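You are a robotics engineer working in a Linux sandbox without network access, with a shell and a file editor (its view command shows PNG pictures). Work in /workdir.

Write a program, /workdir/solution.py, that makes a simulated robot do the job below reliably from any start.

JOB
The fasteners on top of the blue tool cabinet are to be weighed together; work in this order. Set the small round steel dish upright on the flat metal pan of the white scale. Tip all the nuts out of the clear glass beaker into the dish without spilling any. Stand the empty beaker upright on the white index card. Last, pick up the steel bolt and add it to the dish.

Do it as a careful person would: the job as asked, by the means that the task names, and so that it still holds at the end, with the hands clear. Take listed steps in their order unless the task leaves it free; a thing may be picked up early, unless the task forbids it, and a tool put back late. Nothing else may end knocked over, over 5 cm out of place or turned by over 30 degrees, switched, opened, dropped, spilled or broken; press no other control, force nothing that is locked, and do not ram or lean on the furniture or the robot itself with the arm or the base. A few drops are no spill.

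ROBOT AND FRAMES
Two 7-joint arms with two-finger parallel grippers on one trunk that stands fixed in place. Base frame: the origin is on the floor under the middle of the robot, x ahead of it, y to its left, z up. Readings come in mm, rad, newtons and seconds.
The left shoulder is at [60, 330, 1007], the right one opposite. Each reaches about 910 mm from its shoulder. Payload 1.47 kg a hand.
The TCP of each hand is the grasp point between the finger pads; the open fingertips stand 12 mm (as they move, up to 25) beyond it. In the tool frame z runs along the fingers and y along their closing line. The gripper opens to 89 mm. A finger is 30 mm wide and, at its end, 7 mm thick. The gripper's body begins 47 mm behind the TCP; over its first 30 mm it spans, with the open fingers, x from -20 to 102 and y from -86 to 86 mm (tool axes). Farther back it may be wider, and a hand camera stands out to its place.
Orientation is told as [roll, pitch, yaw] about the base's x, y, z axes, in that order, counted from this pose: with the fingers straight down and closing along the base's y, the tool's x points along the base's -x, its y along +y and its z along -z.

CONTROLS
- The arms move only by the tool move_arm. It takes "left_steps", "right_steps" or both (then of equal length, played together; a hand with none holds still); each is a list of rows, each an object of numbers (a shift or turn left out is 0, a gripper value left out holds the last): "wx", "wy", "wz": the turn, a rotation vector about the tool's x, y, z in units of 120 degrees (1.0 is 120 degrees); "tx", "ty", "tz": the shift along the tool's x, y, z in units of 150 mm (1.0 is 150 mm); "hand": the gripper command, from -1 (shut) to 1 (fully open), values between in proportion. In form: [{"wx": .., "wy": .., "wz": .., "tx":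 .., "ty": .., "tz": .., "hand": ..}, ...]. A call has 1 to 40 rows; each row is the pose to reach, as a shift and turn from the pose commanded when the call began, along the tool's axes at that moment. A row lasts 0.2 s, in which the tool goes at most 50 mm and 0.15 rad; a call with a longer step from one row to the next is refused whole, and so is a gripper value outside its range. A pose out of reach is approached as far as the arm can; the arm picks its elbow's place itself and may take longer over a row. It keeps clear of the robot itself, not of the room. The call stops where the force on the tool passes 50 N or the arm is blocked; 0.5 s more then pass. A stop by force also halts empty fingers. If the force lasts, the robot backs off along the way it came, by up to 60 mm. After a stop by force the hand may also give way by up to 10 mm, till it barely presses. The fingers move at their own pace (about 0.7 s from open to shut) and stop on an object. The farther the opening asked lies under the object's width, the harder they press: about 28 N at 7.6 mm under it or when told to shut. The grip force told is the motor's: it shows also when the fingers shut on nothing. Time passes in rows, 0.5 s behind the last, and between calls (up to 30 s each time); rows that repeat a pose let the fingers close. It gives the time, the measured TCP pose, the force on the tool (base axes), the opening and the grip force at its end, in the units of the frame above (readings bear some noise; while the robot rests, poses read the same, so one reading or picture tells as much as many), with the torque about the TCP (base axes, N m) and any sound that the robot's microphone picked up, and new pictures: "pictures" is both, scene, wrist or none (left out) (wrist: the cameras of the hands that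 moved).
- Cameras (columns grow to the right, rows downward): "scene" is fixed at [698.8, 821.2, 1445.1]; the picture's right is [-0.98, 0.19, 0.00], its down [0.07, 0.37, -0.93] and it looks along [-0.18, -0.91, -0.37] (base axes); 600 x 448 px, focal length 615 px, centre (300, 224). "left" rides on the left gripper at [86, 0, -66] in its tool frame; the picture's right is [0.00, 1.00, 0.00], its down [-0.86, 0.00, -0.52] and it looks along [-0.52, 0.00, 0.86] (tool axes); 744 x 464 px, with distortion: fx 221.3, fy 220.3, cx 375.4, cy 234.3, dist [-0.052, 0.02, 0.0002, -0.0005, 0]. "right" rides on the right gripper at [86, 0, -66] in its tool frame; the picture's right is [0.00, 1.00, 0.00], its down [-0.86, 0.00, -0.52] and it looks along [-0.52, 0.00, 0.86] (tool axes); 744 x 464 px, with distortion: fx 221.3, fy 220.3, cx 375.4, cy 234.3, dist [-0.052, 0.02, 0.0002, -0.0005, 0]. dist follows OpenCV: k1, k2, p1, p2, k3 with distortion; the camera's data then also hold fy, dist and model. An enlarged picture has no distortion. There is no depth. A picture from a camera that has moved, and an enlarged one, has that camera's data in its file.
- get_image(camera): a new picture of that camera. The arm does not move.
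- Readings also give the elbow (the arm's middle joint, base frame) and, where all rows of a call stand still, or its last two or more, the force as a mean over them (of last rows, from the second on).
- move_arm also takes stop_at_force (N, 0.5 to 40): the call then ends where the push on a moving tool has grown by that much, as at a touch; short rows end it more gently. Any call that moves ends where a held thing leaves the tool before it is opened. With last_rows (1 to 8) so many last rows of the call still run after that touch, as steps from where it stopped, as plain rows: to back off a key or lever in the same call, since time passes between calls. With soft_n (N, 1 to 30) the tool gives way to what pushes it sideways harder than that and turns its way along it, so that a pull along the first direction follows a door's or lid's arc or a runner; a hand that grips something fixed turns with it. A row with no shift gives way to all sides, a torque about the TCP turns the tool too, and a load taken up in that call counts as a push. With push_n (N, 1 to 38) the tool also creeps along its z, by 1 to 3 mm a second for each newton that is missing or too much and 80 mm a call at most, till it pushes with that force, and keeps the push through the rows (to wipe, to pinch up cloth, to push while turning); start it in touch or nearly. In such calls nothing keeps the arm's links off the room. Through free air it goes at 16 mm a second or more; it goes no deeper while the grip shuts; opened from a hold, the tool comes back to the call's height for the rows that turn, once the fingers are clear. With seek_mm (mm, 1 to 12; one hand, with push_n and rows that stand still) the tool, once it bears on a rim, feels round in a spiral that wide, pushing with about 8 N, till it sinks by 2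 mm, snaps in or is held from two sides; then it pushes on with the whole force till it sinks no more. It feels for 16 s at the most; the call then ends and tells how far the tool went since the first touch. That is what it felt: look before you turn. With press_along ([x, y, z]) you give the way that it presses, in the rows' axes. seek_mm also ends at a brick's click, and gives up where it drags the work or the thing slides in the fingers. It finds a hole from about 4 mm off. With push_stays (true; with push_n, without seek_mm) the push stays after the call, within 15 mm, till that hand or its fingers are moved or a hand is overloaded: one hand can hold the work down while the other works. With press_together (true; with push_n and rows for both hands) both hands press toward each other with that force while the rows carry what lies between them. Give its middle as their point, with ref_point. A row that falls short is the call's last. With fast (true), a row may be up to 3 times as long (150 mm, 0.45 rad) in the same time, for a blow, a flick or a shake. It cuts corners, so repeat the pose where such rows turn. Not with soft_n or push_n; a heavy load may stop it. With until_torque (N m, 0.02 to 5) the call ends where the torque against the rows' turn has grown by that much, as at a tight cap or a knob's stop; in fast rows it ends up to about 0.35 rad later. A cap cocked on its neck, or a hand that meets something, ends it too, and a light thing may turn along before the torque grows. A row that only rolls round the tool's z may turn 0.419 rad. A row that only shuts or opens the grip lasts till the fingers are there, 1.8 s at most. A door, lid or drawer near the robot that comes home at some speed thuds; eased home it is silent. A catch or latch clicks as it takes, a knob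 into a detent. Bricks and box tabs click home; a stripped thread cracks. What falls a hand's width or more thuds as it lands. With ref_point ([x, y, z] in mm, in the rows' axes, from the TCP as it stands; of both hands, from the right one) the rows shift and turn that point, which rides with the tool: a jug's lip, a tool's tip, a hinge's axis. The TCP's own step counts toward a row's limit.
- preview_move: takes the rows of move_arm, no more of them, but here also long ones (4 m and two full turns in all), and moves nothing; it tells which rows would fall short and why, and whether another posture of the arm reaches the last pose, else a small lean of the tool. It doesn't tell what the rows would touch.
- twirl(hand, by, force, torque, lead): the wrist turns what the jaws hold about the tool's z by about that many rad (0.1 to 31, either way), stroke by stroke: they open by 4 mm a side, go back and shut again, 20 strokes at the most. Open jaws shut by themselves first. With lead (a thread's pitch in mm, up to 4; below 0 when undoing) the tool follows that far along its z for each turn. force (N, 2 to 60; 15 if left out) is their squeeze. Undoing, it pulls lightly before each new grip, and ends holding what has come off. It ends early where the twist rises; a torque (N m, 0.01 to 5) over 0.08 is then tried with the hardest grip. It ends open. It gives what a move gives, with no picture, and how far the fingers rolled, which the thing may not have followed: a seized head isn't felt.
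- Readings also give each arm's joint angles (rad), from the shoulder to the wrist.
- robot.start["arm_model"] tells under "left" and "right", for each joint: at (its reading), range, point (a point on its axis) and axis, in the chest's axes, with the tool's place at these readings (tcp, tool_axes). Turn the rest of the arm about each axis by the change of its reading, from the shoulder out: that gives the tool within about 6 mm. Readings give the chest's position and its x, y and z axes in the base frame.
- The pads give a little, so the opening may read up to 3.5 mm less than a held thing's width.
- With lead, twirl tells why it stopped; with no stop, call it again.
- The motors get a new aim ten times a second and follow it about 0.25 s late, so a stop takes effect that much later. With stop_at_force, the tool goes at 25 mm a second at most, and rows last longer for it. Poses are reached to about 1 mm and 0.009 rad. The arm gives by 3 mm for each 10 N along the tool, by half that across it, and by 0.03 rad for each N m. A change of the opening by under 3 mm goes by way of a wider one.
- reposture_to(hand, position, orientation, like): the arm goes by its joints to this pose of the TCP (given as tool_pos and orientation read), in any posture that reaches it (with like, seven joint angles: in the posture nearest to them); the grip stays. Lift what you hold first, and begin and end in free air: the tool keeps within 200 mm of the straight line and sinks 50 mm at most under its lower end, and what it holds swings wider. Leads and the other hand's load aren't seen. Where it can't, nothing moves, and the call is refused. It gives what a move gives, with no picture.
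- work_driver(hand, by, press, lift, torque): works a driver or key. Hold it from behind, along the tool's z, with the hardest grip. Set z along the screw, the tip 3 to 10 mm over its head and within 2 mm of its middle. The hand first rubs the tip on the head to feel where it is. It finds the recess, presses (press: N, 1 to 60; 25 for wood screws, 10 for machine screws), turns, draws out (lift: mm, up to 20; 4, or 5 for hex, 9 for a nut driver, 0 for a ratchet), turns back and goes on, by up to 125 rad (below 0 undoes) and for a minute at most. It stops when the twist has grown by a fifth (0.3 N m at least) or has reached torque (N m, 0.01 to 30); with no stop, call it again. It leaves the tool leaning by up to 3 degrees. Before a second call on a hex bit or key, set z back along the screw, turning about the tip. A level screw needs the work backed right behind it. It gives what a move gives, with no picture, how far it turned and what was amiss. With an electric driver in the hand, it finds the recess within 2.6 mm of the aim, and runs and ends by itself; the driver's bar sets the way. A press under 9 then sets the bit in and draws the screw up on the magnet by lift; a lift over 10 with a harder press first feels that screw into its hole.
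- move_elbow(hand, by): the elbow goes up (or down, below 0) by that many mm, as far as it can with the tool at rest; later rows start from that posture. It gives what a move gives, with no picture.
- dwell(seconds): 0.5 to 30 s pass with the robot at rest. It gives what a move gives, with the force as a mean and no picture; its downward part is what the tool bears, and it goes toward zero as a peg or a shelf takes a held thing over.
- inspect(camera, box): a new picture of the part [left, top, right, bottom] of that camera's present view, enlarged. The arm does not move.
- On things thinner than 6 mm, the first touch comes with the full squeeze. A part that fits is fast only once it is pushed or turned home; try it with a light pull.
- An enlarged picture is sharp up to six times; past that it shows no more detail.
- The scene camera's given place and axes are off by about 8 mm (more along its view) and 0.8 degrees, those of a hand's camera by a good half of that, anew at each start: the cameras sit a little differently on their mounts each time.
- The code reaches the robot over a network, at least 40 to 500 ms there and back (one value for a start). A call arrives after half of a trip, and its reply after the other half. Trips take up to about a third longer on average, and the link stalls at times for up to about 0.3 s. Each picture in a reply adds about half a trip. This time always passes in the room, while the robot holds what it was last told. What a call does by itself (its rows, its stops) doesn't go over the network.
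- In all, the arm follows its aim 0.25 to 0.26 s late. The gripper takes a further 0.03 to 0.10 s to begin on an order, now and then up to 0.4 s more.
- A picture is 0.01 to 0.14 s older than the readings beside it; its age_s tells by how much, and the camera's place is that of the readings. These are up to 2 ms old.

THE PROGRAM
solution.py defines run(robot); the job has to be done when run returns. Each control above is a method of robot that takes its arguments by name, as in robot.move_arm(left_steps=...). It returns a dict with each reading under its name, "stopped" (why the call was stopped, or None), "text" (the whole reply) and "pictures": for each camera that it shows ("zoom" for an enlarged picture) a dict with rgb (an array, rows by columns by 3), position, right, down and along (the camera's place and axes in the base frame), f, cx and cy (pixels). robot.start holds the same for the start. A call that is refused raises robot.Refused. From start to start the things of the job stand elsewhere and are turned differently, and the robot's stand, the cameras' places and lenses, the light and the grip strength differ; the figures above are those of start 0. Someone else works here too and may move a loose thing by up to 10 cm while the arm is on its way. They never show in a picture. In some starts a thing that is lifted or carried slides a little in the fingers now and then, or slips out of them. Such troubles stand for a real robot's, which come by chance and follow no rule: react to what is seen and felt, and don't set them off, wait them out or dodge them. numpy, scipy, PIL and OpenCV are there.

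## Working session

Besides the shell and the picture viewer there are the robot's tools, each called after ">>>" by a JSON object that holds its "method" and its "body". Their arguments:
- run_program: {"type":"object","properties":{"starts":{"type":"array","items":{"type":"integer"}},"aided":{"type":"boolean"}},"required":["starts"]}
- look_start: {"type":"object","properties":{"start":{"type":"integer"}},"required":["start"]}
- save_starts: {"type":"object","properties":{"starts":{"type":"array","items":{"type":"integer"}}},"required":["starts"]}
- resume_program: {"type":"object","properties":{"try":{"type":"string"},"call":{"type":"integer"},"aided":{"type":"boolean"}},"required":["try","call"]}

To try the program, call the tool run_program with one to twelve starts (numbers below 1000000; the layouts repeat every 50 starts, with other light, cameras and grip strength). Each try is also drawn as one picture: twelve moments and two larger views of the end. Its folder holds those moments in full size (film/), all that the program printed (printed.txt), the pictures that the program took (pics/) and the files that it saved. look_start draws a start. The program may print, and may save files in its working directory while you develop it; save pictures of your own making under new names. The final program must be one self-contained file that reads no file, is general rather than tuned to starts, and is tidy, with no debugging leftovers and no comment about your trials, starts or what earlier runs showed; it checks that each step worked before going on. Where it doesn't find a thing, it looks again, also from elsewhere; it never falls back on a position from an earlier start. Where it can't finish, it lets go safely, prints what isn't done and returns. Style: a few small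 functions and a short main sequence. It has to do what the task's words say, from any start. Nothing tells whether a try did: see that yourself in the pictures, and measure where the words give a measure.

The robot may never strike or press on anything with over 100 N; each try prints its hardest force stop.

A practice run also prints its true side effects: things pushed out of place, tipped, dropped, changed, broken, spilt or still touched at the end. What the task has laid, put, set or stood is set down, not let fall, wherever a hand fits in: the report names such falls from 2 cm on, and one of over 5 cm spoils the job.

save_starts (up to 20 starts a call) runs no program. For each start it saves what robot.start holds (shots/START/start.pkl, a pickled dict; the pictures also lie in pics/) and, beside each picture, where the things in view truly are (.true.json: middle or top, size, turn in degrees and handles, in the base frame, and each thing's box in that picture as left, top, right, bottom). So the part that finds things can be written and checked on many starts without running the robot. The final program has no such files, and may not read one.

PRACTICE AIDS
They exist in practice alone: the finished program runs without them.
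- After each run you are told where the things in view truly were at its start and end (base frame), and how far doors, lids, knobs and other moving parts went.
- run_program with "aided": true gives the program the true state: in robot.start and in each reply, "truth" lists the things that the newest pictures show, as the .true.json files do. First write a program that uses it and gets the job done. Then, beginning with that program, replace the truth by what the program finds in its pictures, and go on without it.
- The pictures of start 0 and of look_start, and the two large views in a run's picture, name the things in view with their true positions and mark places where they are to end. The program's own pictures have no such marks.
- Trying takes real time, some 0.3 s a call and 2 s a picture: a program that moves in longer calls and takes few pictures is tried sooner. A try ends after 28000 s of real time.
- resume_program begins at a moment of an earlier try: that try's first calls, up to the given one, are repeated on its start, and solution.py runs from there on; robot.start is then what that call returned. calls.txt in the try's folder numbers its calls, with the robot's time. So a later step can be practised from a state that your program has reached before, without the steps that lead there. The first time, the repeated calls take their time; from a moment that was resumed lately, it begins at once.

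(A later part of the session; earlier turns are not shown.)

>>> {"method": "run_program", "body": {"starts": [350,351,352,353,354,355,356,357,358,359,360,361]}}

```text
start 350: the program ran to its end; ended at 244 s after 120 calls; force stops 0; side effects: none; picture: runs/036_start350/film.png
truly, at the start (base frame, mm): steel parts dish middle [716.0, -197.0, 981.0], turned -59.0 degrees; bench scale pan top [647.0, 190.0, 1030.0], turned -90.0 degrees; lab beaker middle [567.0, -112.0, 1007.0], turned 90.0 degrees; card top [526.0, -225.0, 962.0], turned -1.0 degrees; bolt middle [488.0, -80.0, 969.0], turned -113.0 degrees; nut dish top [716.0, -197.0, 974.0], turned -59.0 degrees; index card middle [526.0, -225.0, 961.0], turned -177.0 degrees
truly, at the end (base frame, mm): steel parts dish middle [644.0, 189.0, 1051.0], turned -32.0 degrees; bench scale pan top [647.0, 190.0, 1030.0], turned -90.0 degrees; lab beaker middle [524.0, -224.0, 1010.0], turned 83.0 degrees; nut middle [663.0, 155.0, 1048.0], turned -20.0 degrees; nut middle [624.0, 140.0, 1048.0], turned 144.0 degrees; nut middle [662.0, 141.0, 1052.0], turned -135.0 degrees; nut middle [604.0, 159.0, 1048.0], turned -61.0 degrees; card top [526.0, -225.0, 962.0], turned -1.0 degrees; bolt middle [640.0, 185.0, 1053.0], turned -78.0 degrees; nut dish top [644.0, 189.0, 1044.0], turned -32.0 degrees; insulating tape middle [298.0, -540.0, 869.0], turned -90.0 degrees; tester power switch middle [526.0, -555.0, 910.0], turned to -30.0 degrees (shut -30.0, open 30.0); marker pen middle [268.0, -750.0, 869.0], turned -82.0 degrees; tester mode dial middle [527.0, -647.0, 910.0], turned to -66.0 degrees (shut -66.0, open 66.0); cell tester plug middle [586.0, -445.0, 916.0], turned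 -90.0 degrees
truly, parts that move: tester power switch turns from -30 (shut) to 30 (open) degrees: -30 at the start, -30 to -30 on the way, -30 at the end; tester mode dial turns from -66 (shut) to 66 (open) degrees: -66 at the start, -66 to -66 on the way, -66 at the end; scale power key slides from 0 (shut) to 2 (open) mm: -0 at the start, -0 to -0 on the way, -0 at the end; scale tare key slides from 0 (shut) to 2 (open) mm: -0 at the start, -0 to -0 on the way, -0 at the end; top tool cabinet drawer slides from 0 (shut) to 375 (open) mm: 0 at the start, 0 to 0 on the way, 0 at the end; first aid cabinet door turns from 0 (shut) to 105 (open) degrees: 0 at the start, 0 to 0 on the way, 0 at the end; second tool cabinet drawer slides from 0 (shut) to 375 (open) mm: 0 at the start, 0 to 0 on the way, 0 at the end; third tool cabinet drawer slides from 0 (shut) to 375 (open) mm: 0 at the start, 0 to 0 on the way, 0 at the end

start 351: the program ran to its end; ended at 213 s after 120 calls; force stops 0; side effects: none; picture: runs/036_start351/film.png
truly, at the start (base frame, mm): steel parts dish middle [760.0, -27.0, 981.0], turned 134.0 degrees; bench scale pan top [681.0, 240.0, 1030.0], turned -90.0 degrees; lab beaker middle [601.0, -62.0, 1007.0], turned 90.0 degrees; card top [499.0, -148.0, 962.0], turned 87.0 degrees; bolt middle [519.0, 75.0, 969.0], turned -128.0 degrees; nut dish top [760.0, -27.0, 974.0], turned 134.0 degrees; index card middle [499.0, -148.0, 961.0], turned -89.0 degrees
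truly, at the end (base frame, mm): steel parts dish middle [678.0, 241.0, 1051.0], turned 159.0 degrees; bench scale pan top [681.0, 240.0, 1030.0], turned -90.0 degrees; lab beaker middle [497.0, -149.0, 1010.0], turned 71.0 degrees; nut middle [664.0, 235.0, 1048.0], turned 127.0 degrees; nut middle [682.0, 202.0, 1048.0], turned 50.0 degrees; nut middle [694.0, 191.0, 1048.0], turned 50.0 degrees; nut middle [692.0, 214.0, 1052.0], turned -7.0 degrees; card top [499.0, -148.0, 962.0], turned 87.0 degrees; bolt middle [676.0, 238.0, 1056.0], turned -88.0 degrees; nut dish top [678.0, 241.0, 1044.0], turned 159.0 degrees; insulating tape middle [298.0, -490.0, 869.0], turned -90.0 degrees; marker pen middle [268.0, -700.0, 869.0], turned -82.0 degrees; tester power switch middle [526.0, -505.0, 910.0], turned to -30.0 degrees (shut -30.0, open 30.0); tester mode dial middle [527.0, -597.0, 910.0], turned to -66.0 degrees (shut -66.0, open 66.0); tester start button middle [531.0, -675.0, 910.0], slid to -0.0 (shut 0.0, open 4.0)
truly, parts that move: tester power switch turns from -30 (shut) to 30 (open) degrees: -30 at the start, -30 to -30 on the way, -30 at the end; tester mode dial turns from -66 (shut) to 66 (open) degrees: -66 at the start, -66 to -66 on the way, -66 at the end; tester start button slides from 0 (shut) to 4 (open) mm: -0 at the start, -0 to -0 on the way, -0 at the end; scale power key slides from 0 (shut) to 2 (open) mm: -0 at the start, -0 to -0 on the way, -0 at the end; top tool cabinet drawer slides from 0 (shut) to 375 (open) mm: 0 at the start, 0 to 0 on the way, 0 at the end; scale tare key slides from 0 (shut) to 2 (open) mm: -0 at the start, -0 to -0 on the way, -0 at the end; first aid cabinet door turns from 0 (shut) to 105 (open) degrees: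 0 at the start, 0 to 0 on the way, 0 at the end; second tool cabinet drawer slides from 0 (shut) to 375 (open) mm: 0 at the start, 0 to 0 on the way, 0 at the end

start 352: the program ran to its end; ended at 238 s after 120 calls; force stops 0; side effects: none; picture: runs/036_start352/film.png
truly, at the start (base frame, mm): steel parts dish middle [665.0, -70.0, 981.0], turned 90.0 degrees; bench scale pan top [565.0, 190.0, 1030.0], turned -90.0 degrees; lab beaker middle [485.0, -112.0, 1007.0], turned 90.0 degrees; card top [704.0, -219.0, 962.0], turned -167.0 degrees; bolt middle [500.0, -18.0, 969.0], turned -130.0 degrees; nut dish top [665.0, -70.0, 974.0], turned 90.0 degrees; bench scale middle [597.0, 190.0, 995.0], turned 90.0 degrees
truly, at the end (base frame, mm): steel parts dish middle [560.0, 190.0, 1051.0], turned 92.0 degrees; bench scale pan top [565.0, 190.0, 1030.0], turned -90.0 degrees; lab beaker middle [703.0, -218.0, 1010.0], turned 87.0 degrees; nut middle [531.0, 233.0, 1048.0], turned -93.0 degrees; nut middle [558.0, 226.0, 1052.0], turned 69.0 degrees; nut middle [515.0, 212.0, 1048.0], turned -11.0 degrees; nut middle [535.0, 210.0, 1052.0], turned 152.0 degrees; card top [704.0, -219.0, 962.0], turned -167.0 degrees; bolt middle [558.0, 185.0, 1053.0], turned -107.0 degrees; nut dish top [560.0, 190.0, 1044.0], turned 92.0 degrees; insulating tape middle [298.0, -540.0, 869.0], turned -90.0 degrees; tester power switch middle [526.0, -555.0, 910.0], turned to -30.0 degrees (shut -30.0, open 30.0); marker pen middle [268.0, -750.0, 869.0], turned -82.0 degrees; tester mode dial middle [526.0, -647.0, 910.0], turned to -66.0 degrees (shut -66.0, open 66.0); cell tester plug middle [586.0, -445.0, 916.0], turned -90.0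 degrees
truly, parts that move: tester power switch turns from -30 (shut) to 30 (open) degrees: -30 at the start, -30 to -30 on the way, -30 at the end; tester mode dial turns from -66 (shut) to 66 (open) degrees: -66 at the start, -66 to -66 on the way, -66 at the end; scale power key slides from 0 (shut) to 2 (open) mm: -0 at the start, -0 to -0 on the way, -0 at the end; scale tare key slides from 0 (shut) to 2 (open) mm: -0 at the start, -0 to -0 on the way, -0 at the end; top tool cabinet drawer slides from 0 (shut) to 375 (open) mm: 0 at the start, 0 to 0 on the way, 0 at the end; first aid cabinet door turns from 0 (shut) to 105 (open) degrees: 0 at the start, 0 to 0 on the way, 0 at the end; second tool cabinet drawer slides from 0 (shut) to 375 (open) mm: 0 at the start, 0 to 0 on the way, 0 at the end; third tool cabinet drawer slides from 0 (shut) to 375 (open) mm: 0 at the start, 0 to 0 on the way, 0 at the end

start 353: the program ran to its end; ended at 257 s after 148 calls; force stops 0; side effects: none; picture: runs/036_start353/film.png
truly, at the start (base frame, mm): steel parts dish middle [753.0, -231.0, 981.0], turned 99.0 degrees; bench scale pan top [637.0, 140.0, 1030.0], turned -90.0 degrees; lab beaker middle [557.0, -162.0, 1007.0], turned 90.0 degrees; card top [528.0, -58.0, 962.0], turned 7.0 degrees; bolt middle [455.0, 45.0, 969.0], turned -98.0 degrees; nut dish top [753.0, -231.0, 974.0], turned 99.0 degrees; index card middle [528.0, -58.0, 961.0], turned -169.0 degrees; top tool cabinet drawer middle [519.0, -30.0, 872.0], slid to 0.0 (shut 0.0, open 375.0); bench scale middle [669.0, 140.0, 995.0], turned 90.0 degrees
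truly, at the end (base frame, mm): steel parts dish middle [626.0, 136.0, 1051.0], turned 132.0 degrees; bench scale pan top [637.0, 140.0, 1030.0], turned -90.0 degrees; lab beaker middle [527.0, -60.0, 1010.0], turned 121.0 degrees; nut middle [654.0, 98.0, 1048.0], turned -62.0 degrees; nut middle [602.0, 95.0, 1048.0], turned 54.0 degrees; nut middle [632.0, 100.0, 1052.0], turned -93.0 degrees; nut middle [624.0, 111.0, 1048.0], turned 1.0 degrees; card top [528.0, -58.0, 962.0], turned 7.0 degrees; bolt middle [622.0, 130.0, 1051.0], turned -42.0 degrees; nut dish top [626.0, 136.0, 1044.0], turned 132.0 degrees; insulating tape middle [248.0, -590.0, 869.0], turned -90.0 degrees; tester power switch middle [476.0, -605.0, 910.0], turned to -30.0 degrees (shut -30.0, open 30.0); cell tester plug middle [536.0, -495.0, 916.0], turned -90.0 degrees; tester mode dial middle [476.0, -697.0, 910.0], turned to -66.0 degrees (shut -66.0, open 66.0); marker pen middle [218.0, -800.0, 869.0], turned -82.0 degrees
truly, parts that move: top tool cabinet drawer slides from 0 (shut) to 375 (open) mm: 0 at the start, 0 to 0 on the way, 0 at the end; tester power switch turns from -30 (shut) to 30 (open) degrees: -30 at the start, -30 to -30 on the way, -30 at the end; tester mode dial turns from -66 (shut) to 66 (open) degrees: -66 at the start, -66 to -66 on the way, -66 at the end; scale power key slides from 0 (shut) to 2 (open) mm: -0 at the start, -0 to -0 on the way, -0 at the end; scale tare key slides from 0 (shut) to 2 (open) mm: -0 at the start, -0 to -0 on the way, -0 at the end; first aid cabinet door turns from 0 (shut) to 105 (open) degrees: 0 at the start, 0 to 0 on the way, 0 at the end; second tool cabinet drawer slides from 0 (shut) to 375 (open) mm: 0 at the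 start, 0 to 0 on the way, 0 at the end; third tool cabinet drawer slides from 0 (shut) to 375 (open) mm: 0 at the start, 0 to 0 on the way, 0 at the end
Looking again: the bolt is not to be seen where it should be

start 354: the program ran to its end; ended at 213 s after 120 calls; force stops 0; side effects: none; picture: runs/036_start354/film.png
truly, at the start (base frame, mm): steel parts dish middle [774.0, 41.0, 981.0], turned 86.0 degrees; bench scale pan top [608.0, 278.0, 1031.0], turned -90.0 degrees; lab beaker middle [528.0, -24.0, 1007.0], turned 90.0 degrees; card top [685.0, -122.0, 962.0], turned 161.0 degrees; bolt middle [515.0, -100.0, 969.0], turned -143.0 degrees; nut dish top [774.0, 41.0, 974.0], turned 86.0 degrees
truly, at the end (base frame, mm): steel parts dish middle [600.0, 276.0, 1052.0], turned 81.0 degrees; bench scale pan top [608.0, 278.0, 1031.0], turned -90.0 degrees; lab beaker middle [681.0, -123.0, 1010.0], turned 65.0 degrees; nut middle [619.0, 253.0, 1053.0], turned 88.0 degrees; nut middle [624.0, 235.0, 1049.0], turned 2.0 degrees; nut middle [598.0, 224.0, 1049.0], turned -10.0 degrees; nut middle [568.0, 255.0, 1053.0], turned 146.0 degrees; card top [685.0, -122.0, 962.0], turned 161.0 degrees; bolt middle [598.0, 275.0, 1054.0], turned -116.0 degrees; nut dish top [600.0, 276.0, 1045.0], turned 81.0 degrees; insulating tape middle [298.0, -490.0, 869.0], turned -90.0 degrees; marker pen middle [268.0, -700.0, 869.0], turned -82.0 degrees; tester power switch middle [526.0, -505.0, 910.0], turned to -30.0 degrees (shut -30.0, open 30.0); tester mode dial middle [527.0, -597.0, 910.0], turned to -66.0 degrees (shut -66.0, open 66.0); tester start button middle [531.0, -675.0, 910.0], slid to -0.0 (shut 0.0, open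 4.0)
truly, parts that move: tester power switch turns from -30 (shut) to 30 (open) degrees: -30 at the start, -30 to -30 on the way, -30 at the end; tester mode dial turns from -66 (shut) to 66 (open) degrees: -66 at the start, -66 to -66 on the way, -66 at the end; tester start button slides from 0 (shut) to 4 (open) mm: -0 at the start, -0 to -0 on the way, -0 at the end; scale power key slides from 0 (shut) to 2 (open) mm: -0 at the start, -0 to -0 on the way, -0 at the end; scale tare key slides from 0 (shut) to 2 (open) mm: -0 at the start, -0 to -0 on the way, -0 at the end; top tool cabinet drawer slides from 0 (shut) to 375 (open) mm: 0 at the start, 0 to 0 on the way, 0 at the end; first aid cabinet door turns from 0 (shut) to 105 (open) degrees: 0 at the start, 0 to 0 on the way, 0 at the end; second tool cabinet drawer slides from 0 (shut) to 375 (open) mm: 0 at the start, 0 to 0 on the way, 0 at the end

start 355: the program ran to its end; ended at 238 s after 120 calls; force stops 0; side effects: none; picture: runs/036_start355/film.png
truly, at the start (base frame, mm): steel parts dish middle [713.0, -65.0, 981.0], turned -6.0 degrees; bench scale pan top [662.0, 190.0, 1030.0], turned -90.0 degrees; lab beaker middle [582.0, -112.0, 1007.0], turned 90.0 degrees; card top [527.0, -236.0, 962.0], turned 148.0 degrees; bolt middle [589.0, 9.0, 969.0], turned 38.0 degrees; nut dish top [713.0, -65.0, 974.0], turned -6.0 degrees; index card middle [527.0, -236.0, 961.0], turned -28.0 degrees; bench scale middle [694.0, 190.0, 995.0], turned 90.0 degrees
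truly, at the end (base frame, mm): steel parts dish middle [662.0, 190.0, 1051.0], turned -9.0 degrees; bench scale pan top [662.0, 190.0, 1030.0], turned -90.0 degrees; lab beaker middle [527.0, -238.0, 1010.0], turned 94.0 degrees; nut middle [685.0, 144.0, 1052.0], turned -10.0 degrees; nut middle [654.0, 155.0, 1048.0], turned 11.0 degrees; nut middle [633.0, 146.0, 1052.0], turned -66.0 degrees; nut middle [711.0, 174.0, 1052.0], turned 54.0 degrees; card top [527.0, -236.0, 962.0], turned 148.0 degrees; bolt middle [664.0, 194.0, 1053.0], turned 45.0 degrees; nut dish top [662.0, 190.0, 1044.0], turned -9.0 degrees; insulating tape middle [298.0, -540.0, 869.0], turned -90.0 degrees; tester power switch middle [526.0, -555.0, 910.0], turned to -30.0 degrees (shut -30.0, open 30.0); marker pen middle [268.0, -750.0, 869.0], turned -82.0 degrees; tester mode dial middle [526.0, -647.0, 910.0], turned to -66.0 degrees (shut -66.0, open 66.0); cell tester plug middle [586.0, -445.0, 916.0], turned -90.0 degrees
truly, parts that move: tester power switch turns from -30 (shut) to 30 (open) degrees: -30 at the start, -30 to -30 on the way, -30 at the end; tester mode dial turns from -66 (shut) to 66 (open) degrees: -66 at the start, -66 to -66 on the way, -66 at the end; scale power key slides from 0 (shut) to 2 (open) mm: -0 at the start, -0 to -0 on the way, -0 at the end; scale tare key slides from 0 (shut) to 2 (open) mm: -0 at the start, -0 to -0 on the way, -0 at the end; top tool cabinet drawer slides from 0 (shut) to 375 (open) mm: 0 at the start, 0 to 0 on the way, 0 at the end; first aid cabinet door turns from 0 (shut) to 105 (open) degrees: 0 at the start, 0 to 0 on the way, 0 at the end; second tool cabinet drawer slides from 0 (shut) to 375 (open) mm: 0 at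 the start, 0 to 0 on the way, 0 at the end; third tool cabinet drawer slides from 0 (shut) to 375 (open) mm: 0 at the start, 0 to 0 on the way, 0 at the end

start 356: the program ran to its end; ended at 201 s after 118 calls; force stops 0; side effects: none; picture: runs/036_start356/film.png
truly, at the start (base frame, mm): steel parts dish middle [788.0, -154.0, 981.0], turned -144.0 degrees; bench scale pan top [676.0, 190.0, 1030.0], turned -90.0 degrees; lab beaker middle [596.0, -112.0, 1007.0], turned 90.0 degrees; card top [502.0, -136.0, 962.0], turned 84.0 degrees; bolt middle [586.0, -31.0, 969.0], turned 9.0 degrees; nut dish top [788.0, -154.0, 974.0], turned -144.0 degrees; index card middle [502.0, -136.0, 961.0], turned -92.0 degrees
truly, at the end (base frame, mm): steel parts dish middle [666.0, 187.0, 1051.0], turned -130.0 degrees; bench scale pan top [676.0, 190.0, 1030.0], turned -90.0 degrees; lab beaker middle [496.0, -139.0, 1010.0], turned 79.0 degrees; nut middle [650.0, 138.0, 1056.0], turned 3.0 degrees; nut middle [682.0, 137.0, 1048.0], turned -36.0 degrees; nut middle [655.0, 137.0, 1048.0], turned 48.0 degrees; nut middle [667.0, 147.0, 1053.0], turned -145.0 degrees; card top [502.0, -136.0, 962.0], turned 84.0 degrees; bolt middle [666.0, 186.0, 1053.0], turned -15.0 degrees; nut dish top [666.0, 187.0, 1044.0], turned -130.0 degrees; insulating tape middle [298.0, -540.0, 869.0], turned -90.0 degrees; tester power switch middle [526.0, -555.0, 910.0], turned to -30.0 degrees (shut -30.0, open 30.0); marker pen middle [268.0, -750.0, 869.0], turned -82.0 degrees; tester mode dial middle [526.0, -647.0, 910.0], turned to -66.0 degrees (shut -66.0, open 66.0); cell tester plug middle [586.0, -445.0, 916.0], turned -90.0 degrees
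truly, parts that move: tester power switch turns from -30 (shut) to 30 (open) degrees: -30 at the start, -30 to -30 on the way, -30 at the end; tester mode dial turns from -66 (shut) to 66 (open) degrees: -66 at the start, -66 to -66 on the way, -66 at the end; scale power key slides from 0 (shut) to 2 (open) mm: -0 at the start, -0 to -0 on the way, -0 at the end; scale tare key slides from 0 (shut) to 2 (open) mm: -0 at the start, -0 to -0 on the way, -0 at the end; top tool cabinet drawer slides from 0 (shut) to 375 (open) mm: 0 at the start, 0 to 0 on the way, 0 at the end; first aid cabinet door turns from 0 (shut) to 105 (open) degrees: 0 at the start, 0 to 0 on the way, 0 at the end; second tool cabinet drawer slides from 0 (shut) to 375 (open) mm: 0 at the start, 0 to 0 on the way, 0 at the end; third tool cabinet drawer slides from 0 (shut) to 375 (open) mm: 0 at the start, 0 to 0 on the way, 0 at the end
Looking again: the bolt is not between the fingers
Looking again: stopped in row 2 (left hand): the held thing left the tool; the commanded pose is now the measured one

start 357: the program ran to its end; ended at 238 s after 139 calls; force stops 0; side effects: none; picture: runs/036_start357/film.png
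truly, at the start (base frame, mm): steel parts dish middle [429.0, -602.0, 981.0], turned 32.0 degrees; bench scale pan top [625.0, -305.0, 1031.0], turned -135.0 degrees; lab beaker middle [362.0, -455.0, 1007.0], turned 45.0 degrees; card top [245.0, -550.0, 962.0], turned -118.0 degrees; bolt middle [412.0, -357.0, 969.0], turned 130.0 degrees; nut dish top [429.0, -602.0, 974.0], turned 32.0 degrees
truly, at the end (base frame, mm): steel parts dish middle [634.0, -301.0, 1052.0], turned 66.0 degrees; bench scale pan top [625.0, -305.0, 1031.0], turned -135.0 degrees; lab beaker middle [242.0, -552.0, 1010.0], turned 5.0 degrees; nut middle [654.0, -256.0, 1049.0], turned 77.0 degrees; nut middle [655.0, -292.0, 1049.0], turned -164.0 degrees; nut middle [621.0, -272.0, 1049.0], turned -148.0 degrees; nut middle [604.0, -288.0, 1053.0], turned -126.0 degrees; card top [245.0, -550.0, 962.0], turned -118.0 degrees; bolt middle [633.0, -290.0, 1054.0], turned 74.0 degrees; nut dish top [634.0, -301.0, 1045.0], turned 66.0 degrees; index card middle [245.0, -550.0, 961.0], turned 66.0 degrees; top tool cabinet drawer middle [452.0, -424.0, 872.0], slid to 0.0 (shut 0.0, open 375.0); cell tester plug middle [135.0, -764.0, 916.0], turned -135.0 degrees
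truly, parts that move: top tool cabinet drawer slides from 0 (shut) to 375 (open) mm: 0 at the start, 0 to 0 on the way, 0 at the end; scale power key slides from 0 (shut) to 2 (open) mm: -0 at the start, -0 to -0 on the way, -0 at the end; scale tare key slides from 0 (shut) to 2 (open) mm: -0 at the start, -0 to -0 on the way, -0 at the end; second tool cabinet drawer slides from 0 (shut) to 375 (open) mm: 0 at the start, 0 to 0 on the way, 0 at the end; first aid cabinet door turns from 0 (shut) to 105 (open) degrees: 0 at the start, 0 to 0 on the way, 0 at the end; tester power switch turns from -30 (shut) to 30 (open) degrees: -30 at the start, -30 to -30 on the way, -30 at the end; third tool cabinet drawer slides from 0 (shut) to 375 (open) mm: 0 at the start, 0 to 0 on the way, 0 at the end; fourth tool cabinet drawer slides from 0 (shut) to 375 (open) mm: 0 at the start, 0 to 0 on the way, 0 at the end

start 358: the program ran to its end; ended at 207 s after 120 calls; force stops 0; side effects: none; picture: runs/036_start358/film.png
truly, at the start (base frame, mm): steel parts dish middle [810.0, -131.0, 981.0], turned -124.0 degrees; bench scale pan top [713.0, 190.0, 1031.0], turned -90.0 degrees; lab beaker middle [633.0, -112.0, 1007.0], turned 90.0 degrees; card top [633.0, -230.0, 962.0], turned -94.0 degrees; bolt middle [537.0, 127.0, 969.0], turned -134.0 degrees; nut dish top [810.0, -131.0, 974.0], turned -124.0 degrees; index card middle [633.0, -230.0, 961.0], turned 90.0 degrees
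truly, at the end (base frame, mm): steel parts dish middle [710.0, 185.0, 1052.0], turned -117.0 degrees; bench scale pan top [713.0, 190.0, 1031.0], turned -90.0 degrees; lab beaker middle [629.0, -230.0, 1010.0], turned 69.0 degrees; nut middle [736.0, 144.0, 1053.0], turned 22.0 degrees; nut middle [689.0, 134.0, 1053.0], turned -114.0 degrees; nut middle [708.0, 134.0, 1049.0], turned -4.0 degrees; nut middle [706.0, 151.0, 1049.0], turned -6.0 degrees; card top [633.0, -230.0, 962.0], turned -94.0 degrees; bolt middle [705.0, 182.0, 1053.0], turned -117.0 degrees; nut dish top [710.0, 185.0, 1045.0], turned -117.0 degrees; insulating tape middle [298.0, -540.0, 869.0], turned -90.0 degrees; tester power switch middle [526.0, -555.0, 910.0], turned to -30.0 degrees (shut -30.0, open 30.0); marker pen middle [268.0, -750.0, 869.0], turned -82.0 degrees; tester mode dial middle [526.0, -647.0, 910.0], turned to -66.0 degrees (shut -66.0, open 66.0); cell tester plug middle [586.0, -445.0, 916.0], turned -90.0 degrees
truly, parts that move: tester power switch turns from -30 (shut) to 30 (open) degrees: -30 at the start, -30 to -30 on the way, -30 at the end; tester mode dial turns from -66 (shut) to 66 (open) degrees: -66 at the start, -66 to -66 on the way, -66 at the end; top tool cabinet drawer slides from 0 (shut) to 375 (open) mm: 0 at the start, 0 to 0 on the way, 0 at the end; scale power key slides from 0 (shut) to 2 (open) mm: -0 at the start, -0 to -0 on the way, -0 at the end; scale tare key slides from 0 (shut) to 2 (open) mm: -0 at the start, -0 to -0 on the way, -0 at the end; first aid cabinet door turns from 0 (shut) to 105 (open) degrees: 0 at the start, 0 to 0 on the way, 0 at the end; second tool cabinet drawer slides from 0 (shut) to 375 (open) mm: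 0 at the start, 0 to 0 on the way, 0 at the end; third tool cabinet drawer slides from 0 (shut) to 375 (open) mm: 0 at the start, 0 to 0 on the way, 0 at the end

start 359: the program ran to its end; ended at 236 s after 120 calls; force stops 0; side effects: none; picture: runs/036_start359/film.png
truly, at the start (base frame, mm): steel parts dish middle [713.0, -86.0, 981.0], turned -134.0 degrees; bench scale pan top [638.0, 190.0, 1030.0], turned -90.0 degrees; lab beaker middle [558.0, -112.0, 1007.0], turned 90.0 degrees; card top [539.0, -238.0, 962.0], turned 76.0 degrees; bolt middle [519.0, 14.0, 969.0], turned 40.0 degrees; nut dish top [713.0, -86.0, 974.0], turned -134.0 degrees; index card middle [539.0, -238.0, 961.0], turned -100.0 degrees
truly, at the end (base frame, mm): steel parts dish middle [636.0, 186.0, 1051.0], turned -142.0 degrees; bench scale pan top [638.0, 190.0, 1030.0], turned -90.0 degrees; lab beaker middle [535.0, -235.0, 1010.0], turned 43.0 degrees; nut middle [623.0, 137.0, 1052.0], turned -156.0 degrees; nut middle [610.0, 153.0, 1052.0], turned 13.0 degrees; nut middle [641.0, 144.0, 1048.0], turned 4.0 degrees; nut middle [645.0, 183.0, 1048.0], turned -34.0 degrees; card top [539.0, -238.0, 962.0], turned 76.0 degrees; bolt middle [637.0, 186.0, 1059.0], turned -37.0 degrees; nut dish top [636.0, 186.0, 1044.0], turned -142.0 degrees; insulating tape middle [298.0, -540.0, 869.0], turned -90.0 degrees; tester power switch middle [526.0, -555.0, 910.0], turned to -30.0 degrees (shut -30.0, open 30.0); marker pen middle [268.0, -750.0, 869.0], turned -82.0 degrees; tester mode dial middle [526.0, -647.0, 910.0], turned to -66.0 degrees (shut -66.0, open 66.0); cell tester plug middle [586.0, -445.0, 916.0], turned -90.0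 degrees
truly, parts that move: tester power switch turns from -30 (shut) to 30 (open) degrees: -30 at the start, -30 to -30 on the way, -30 at the end; tester mode dial turns from -66 (shut) to 66 (open) degrees: -66 at the start, -66 to -66 on the way, -66 at the end; scale power key slides from 0 (shut) to 2 (open) mm: -0 at the start, -0 to -0 on the way, -0 at the end; scale tare key slides from 0 (shut) to 2 (open) mm: -0 at the start, -0 to -0 on the way, -0 at the end; top tool cabinet drawer slides from 0 (shut) to 375 (open) mm: 0 at the start, 0 to 0 on the way, 0 at the end; first aid cabinet door turns from 0 (shut) to 105 (open) degrees: 0 at the start, 0 to 0 on the way, 0 at the end; second tool cabinet drawer slides from 0 (shut) to 375 (open) mm: 0 at the start, 0 to 0 on the way, 0 at the end; third tool cabinet drawer slides from 0 (shut) to 375 (open) mm: 0 at the start, 0 to 0 on the way, 0 at the end

start 360: the program ran to its end; ended at 238 s after 120 calls; force stops 0; side effects: none; picture: runs/036_start360/film.png
truly, at the start (base frame, mm): steel parts dish middle [766.0, -212.0, 981.0], turned 134.0 degrees; bench scale pan top [645.0, 190.0, 1030.0], turned -90.0 degrees; lab beaker middle [565.0, -112.0, 1007.0], turned 90.0 degrees; card top [475.0, -64.0, 962.0], turned 86.0 degrees; bolt middle [423.0, 106.0, 969.0], turned 105.0 degrees; nut dish top [766.0, -212.0, 974.0], turned 134.0 degrees; index card middle [475.0, -64.0, 961.0], turned -90.0 degrees; top tool cabinet drawer middle [519.0, 20.0, 872.0], slid to 0.0 (shut 0.0, open 375.0)
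truly, at the end (base frame, mm): steel parts dish middle [642.0, 186.0, 1051.0], turned 180.0 degrees; bench scale pan top [645.0, 190.0, 1030.0], turned -90.0 degrees; lab beaker middle [476.0, -65.0, 1010.0], turned 87.0 degrees; nut middle [611.0, 146.0, 1048.0], turned -140.0 degrees; nut middle [673.0, 151.0, 1048.0], turned 139.0 degrees; nut middle [640.0, 135.0, 1048.0], turned -26.0 degrees; nut middle [630.0, 151.0, 1052.0], turned 13.0 degrees; card top [475.0, -64.0, 962.0], turned 86.0 degrees; bolt middle [643.0, 187.0, 1053.0], turned 99.0 degrees; nut dish top [642.0, 186.0, 1044.0], turned 180.0 degrees; insulating tape middle [248.0, -540.0, 869.0], turned -90.0 degrees; tester power switch middle [476.0, -555.0, 910.0], turned to -30.0 degrees (shut -30.0, open 30.0); tester mode dial middle [476.0, -647.0, 910.0], turned to -66.0 degrees (shut -66.0, open 66.0); cell tester plug middle [536.0, -445.0, 916.0], turned -90.0 degrees; marker pen middle [218.0, -750.0, 869.0], turned -82.0 degrees; tester start button middle [481.0, -725.0, 910.0], slid to -0.0 (shut 0.0, open 4.0)
truly, parts that move: top tool cabinet drawer slides from 0 (shut) to 375 (open) mm: 0 at the start, 0 to 0 on the way, 0 at the end; tester power switch turns from -30 (shut) to 30 (open) degrees: -30 at the start, -30 to -30 on the way, -30 at the end; tester mode dial turns from -66 (shut) to 66 (open) degrees: -66 at the start, -66 to -66 on the way, -66 at the end; tester start button slides from 0 (shut) to 4 (open) mm: -0 at the start, -0 to -0 on the way, -0 at the end; scale power key slides from 0 (shut) to 2 (open) mm: -0 at the start, -0 to -0 on the way, -0 at the end; scale tare key slides from 0 (shut) to 2 (open) mm: -0 at the start, -0 to -0 on the way, -0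 at the end; first aid cabinet door turns from 0 (shut) to 105 (open) degrees: 0 at the start, 0 to 0 on the way, 0 at the end; second tool cabinet drawer slides from 0 (shut) to 375 (open) mm: 0 at the start, 0 to 0 on the way, 0 at the end

start 361: the program ran to its end; ended at 260 s after 122 calls; force stops 0; side effects: none; picture: runs/036_start361/film.png
truly, at the start (base frame, mm): steel parts dish middle [683.0, -246.0, 981.0], turned -154.0 degrees; bench scale pan top [570.0, 140.0, 1030.0], turned -90.0 degrees; lab beaker middle [490.0, -162.0, 1007.0], turned 90.0 degrees; card top [490.0, -280.0, 962.0], turned -94.0 degrees; bolt middle [675.0, -92.0, 969.0], turned -139.0 degrees; nut dish top [683.0, -246.0, 974.0], turned -154.0 degrees; index card middle [490.0, -280.0, 961.0], turned 90.0 degrees; bench scale middle [602.0, 140.0, 995.0], turned 90.0 degrees
truly, at the end (base frame, mm): steel parts dish middle [568.0, 141.0, 1051.0], turned -114.0 degrees; bench scale pan top [570.0, 140.0, 1030.0], turned -90.0 degrees; lab beaker middle [489.0, -281.0, 1010.0], turned 94.0 degrees; nut middle [531.0, 119.0, 1048.0], turned -30.0 degrees; nut middle [579.0, 97.0, 1048.0], turned 108.0 degrees; nut middle [556.0, 119.0, 1052.0], turned -126.0 degrees; nut middle [572.0, 108.0, 1053.0], turned 88.0 degrees; card top [491.0, -281.0, 962.0], turned -94.0 degrees; bolt middle [568.0, 140.0, 1053.0], turned -154.0 degrees; nut dish top [568.0, 141.0, 1044.0], turned -114.0 degrees; insulating tape middle [298.0, -590.0, 869.0], turned -90.0 degrees; index card middle [491.0, -281.0, 961.0], turned 90.0 degrees; tester power switch middle [526.0, -605.0, 910.0], turned to -30.0 degrees (shut -30.0, open 30.0); cell tester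 plug middle [586.0, -495.0, 916.0], turned -90.0 degrees; tester mode dial middle [527.0, -697.0, 910.0], turned to -66.0 degrees (shut -66.0, open 66.0); marker pen middle [268.0, -800.0, 869.0], turned -82.0 degrees
truly, parts that move: tester power switch turns from -30 (shut) to 30 (open) degrees: -30 at the start, -30 to -30 on the way, -30 at the end; tester mode dial turns from -66 (shut) to 66 (open) degrees: -66 at the start, -66 to -66 on the way, -66 at the end; scale power key slides from 0 (shut) to 2 (open) mm: -0 at the start, -0 to -0 on the way, -0 at the end; scale tare key slides from 0 (shut) to 2 (open) mm: -0 at the start, -0 to -0 on the way, -0 at the end; top tool cabinet drawer slides from 0 (shut) to 375 (open) mm: 0 at the start, 0 to 0 on the way, 0 at the end; first aid cabinet door turns from 0 (shut) to 105 (open) degrees: 0 at the start, 0 to 0 on the way, 0 at the end; second tool cabinet drawer slides from 0 (shut) to 375 (open) mm: 0 at the start, 0 to 0 on the way, 0 at the end; third tool cabinet drawer slides from 0 (shut) to 375 (open) mm: 0 at the start, 0 to 0 on the way, 0 at the end
```

```bash
cd /workdir; sed -n 88,104p runs/036_start356/calls.txt | cut -c1-170; echo; sed -n 90,104p runs/036_start358/calls.txt | cut -c1-170; ls runs/036_start356/pics | grep png | sed -n 22,36p | tr '\n' ' '
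```

```text
88 154.4 s inspect
89 156.1 s move_arm
90 158.3 s move_arm
91 159.1 s move_arm
92 160.3 s move_arm
93 162.8 s move_arm
94 165.8 s move_arm
95 165.9 s inspect
96 166.7 s move_arm
97 168.9 s move_arm
98 171.4 s move_arm
99 172.3 s move_arm
100 174.1 s move_arm
101 175.5 s reposture_to
102 175.6 s inspect
103 177.5 s reposture_to
104 177.5 s inspect

90 162.4 s move_arm
91 163.2 s move_arm
92 164.1 s move_arm
93 166.7 s move_arm
94 169.0 s move_arm
95 169.1 s inspect
96 169.9 s move_arm
97 172.1 s move_arm
98 175.5 s move_arm
99 176.4 s move_arm
100 178.0 s move_arm
101 178.0 s inspect
102 180.1 s move_arm
103 182.9 s reposture_to
104 183.0 s inspect
060_zoom.png 062_zoom.png 065_zoom.png 069_zoom.png 072_zoom.png 074_zoom.png 077_zoom.png 085_zoom.png 087_zoom.png 089_zoom.png 092_zoom.png 099_zoom.png 105_zoom.png 107_zoom.png 109_zoom.png 
```

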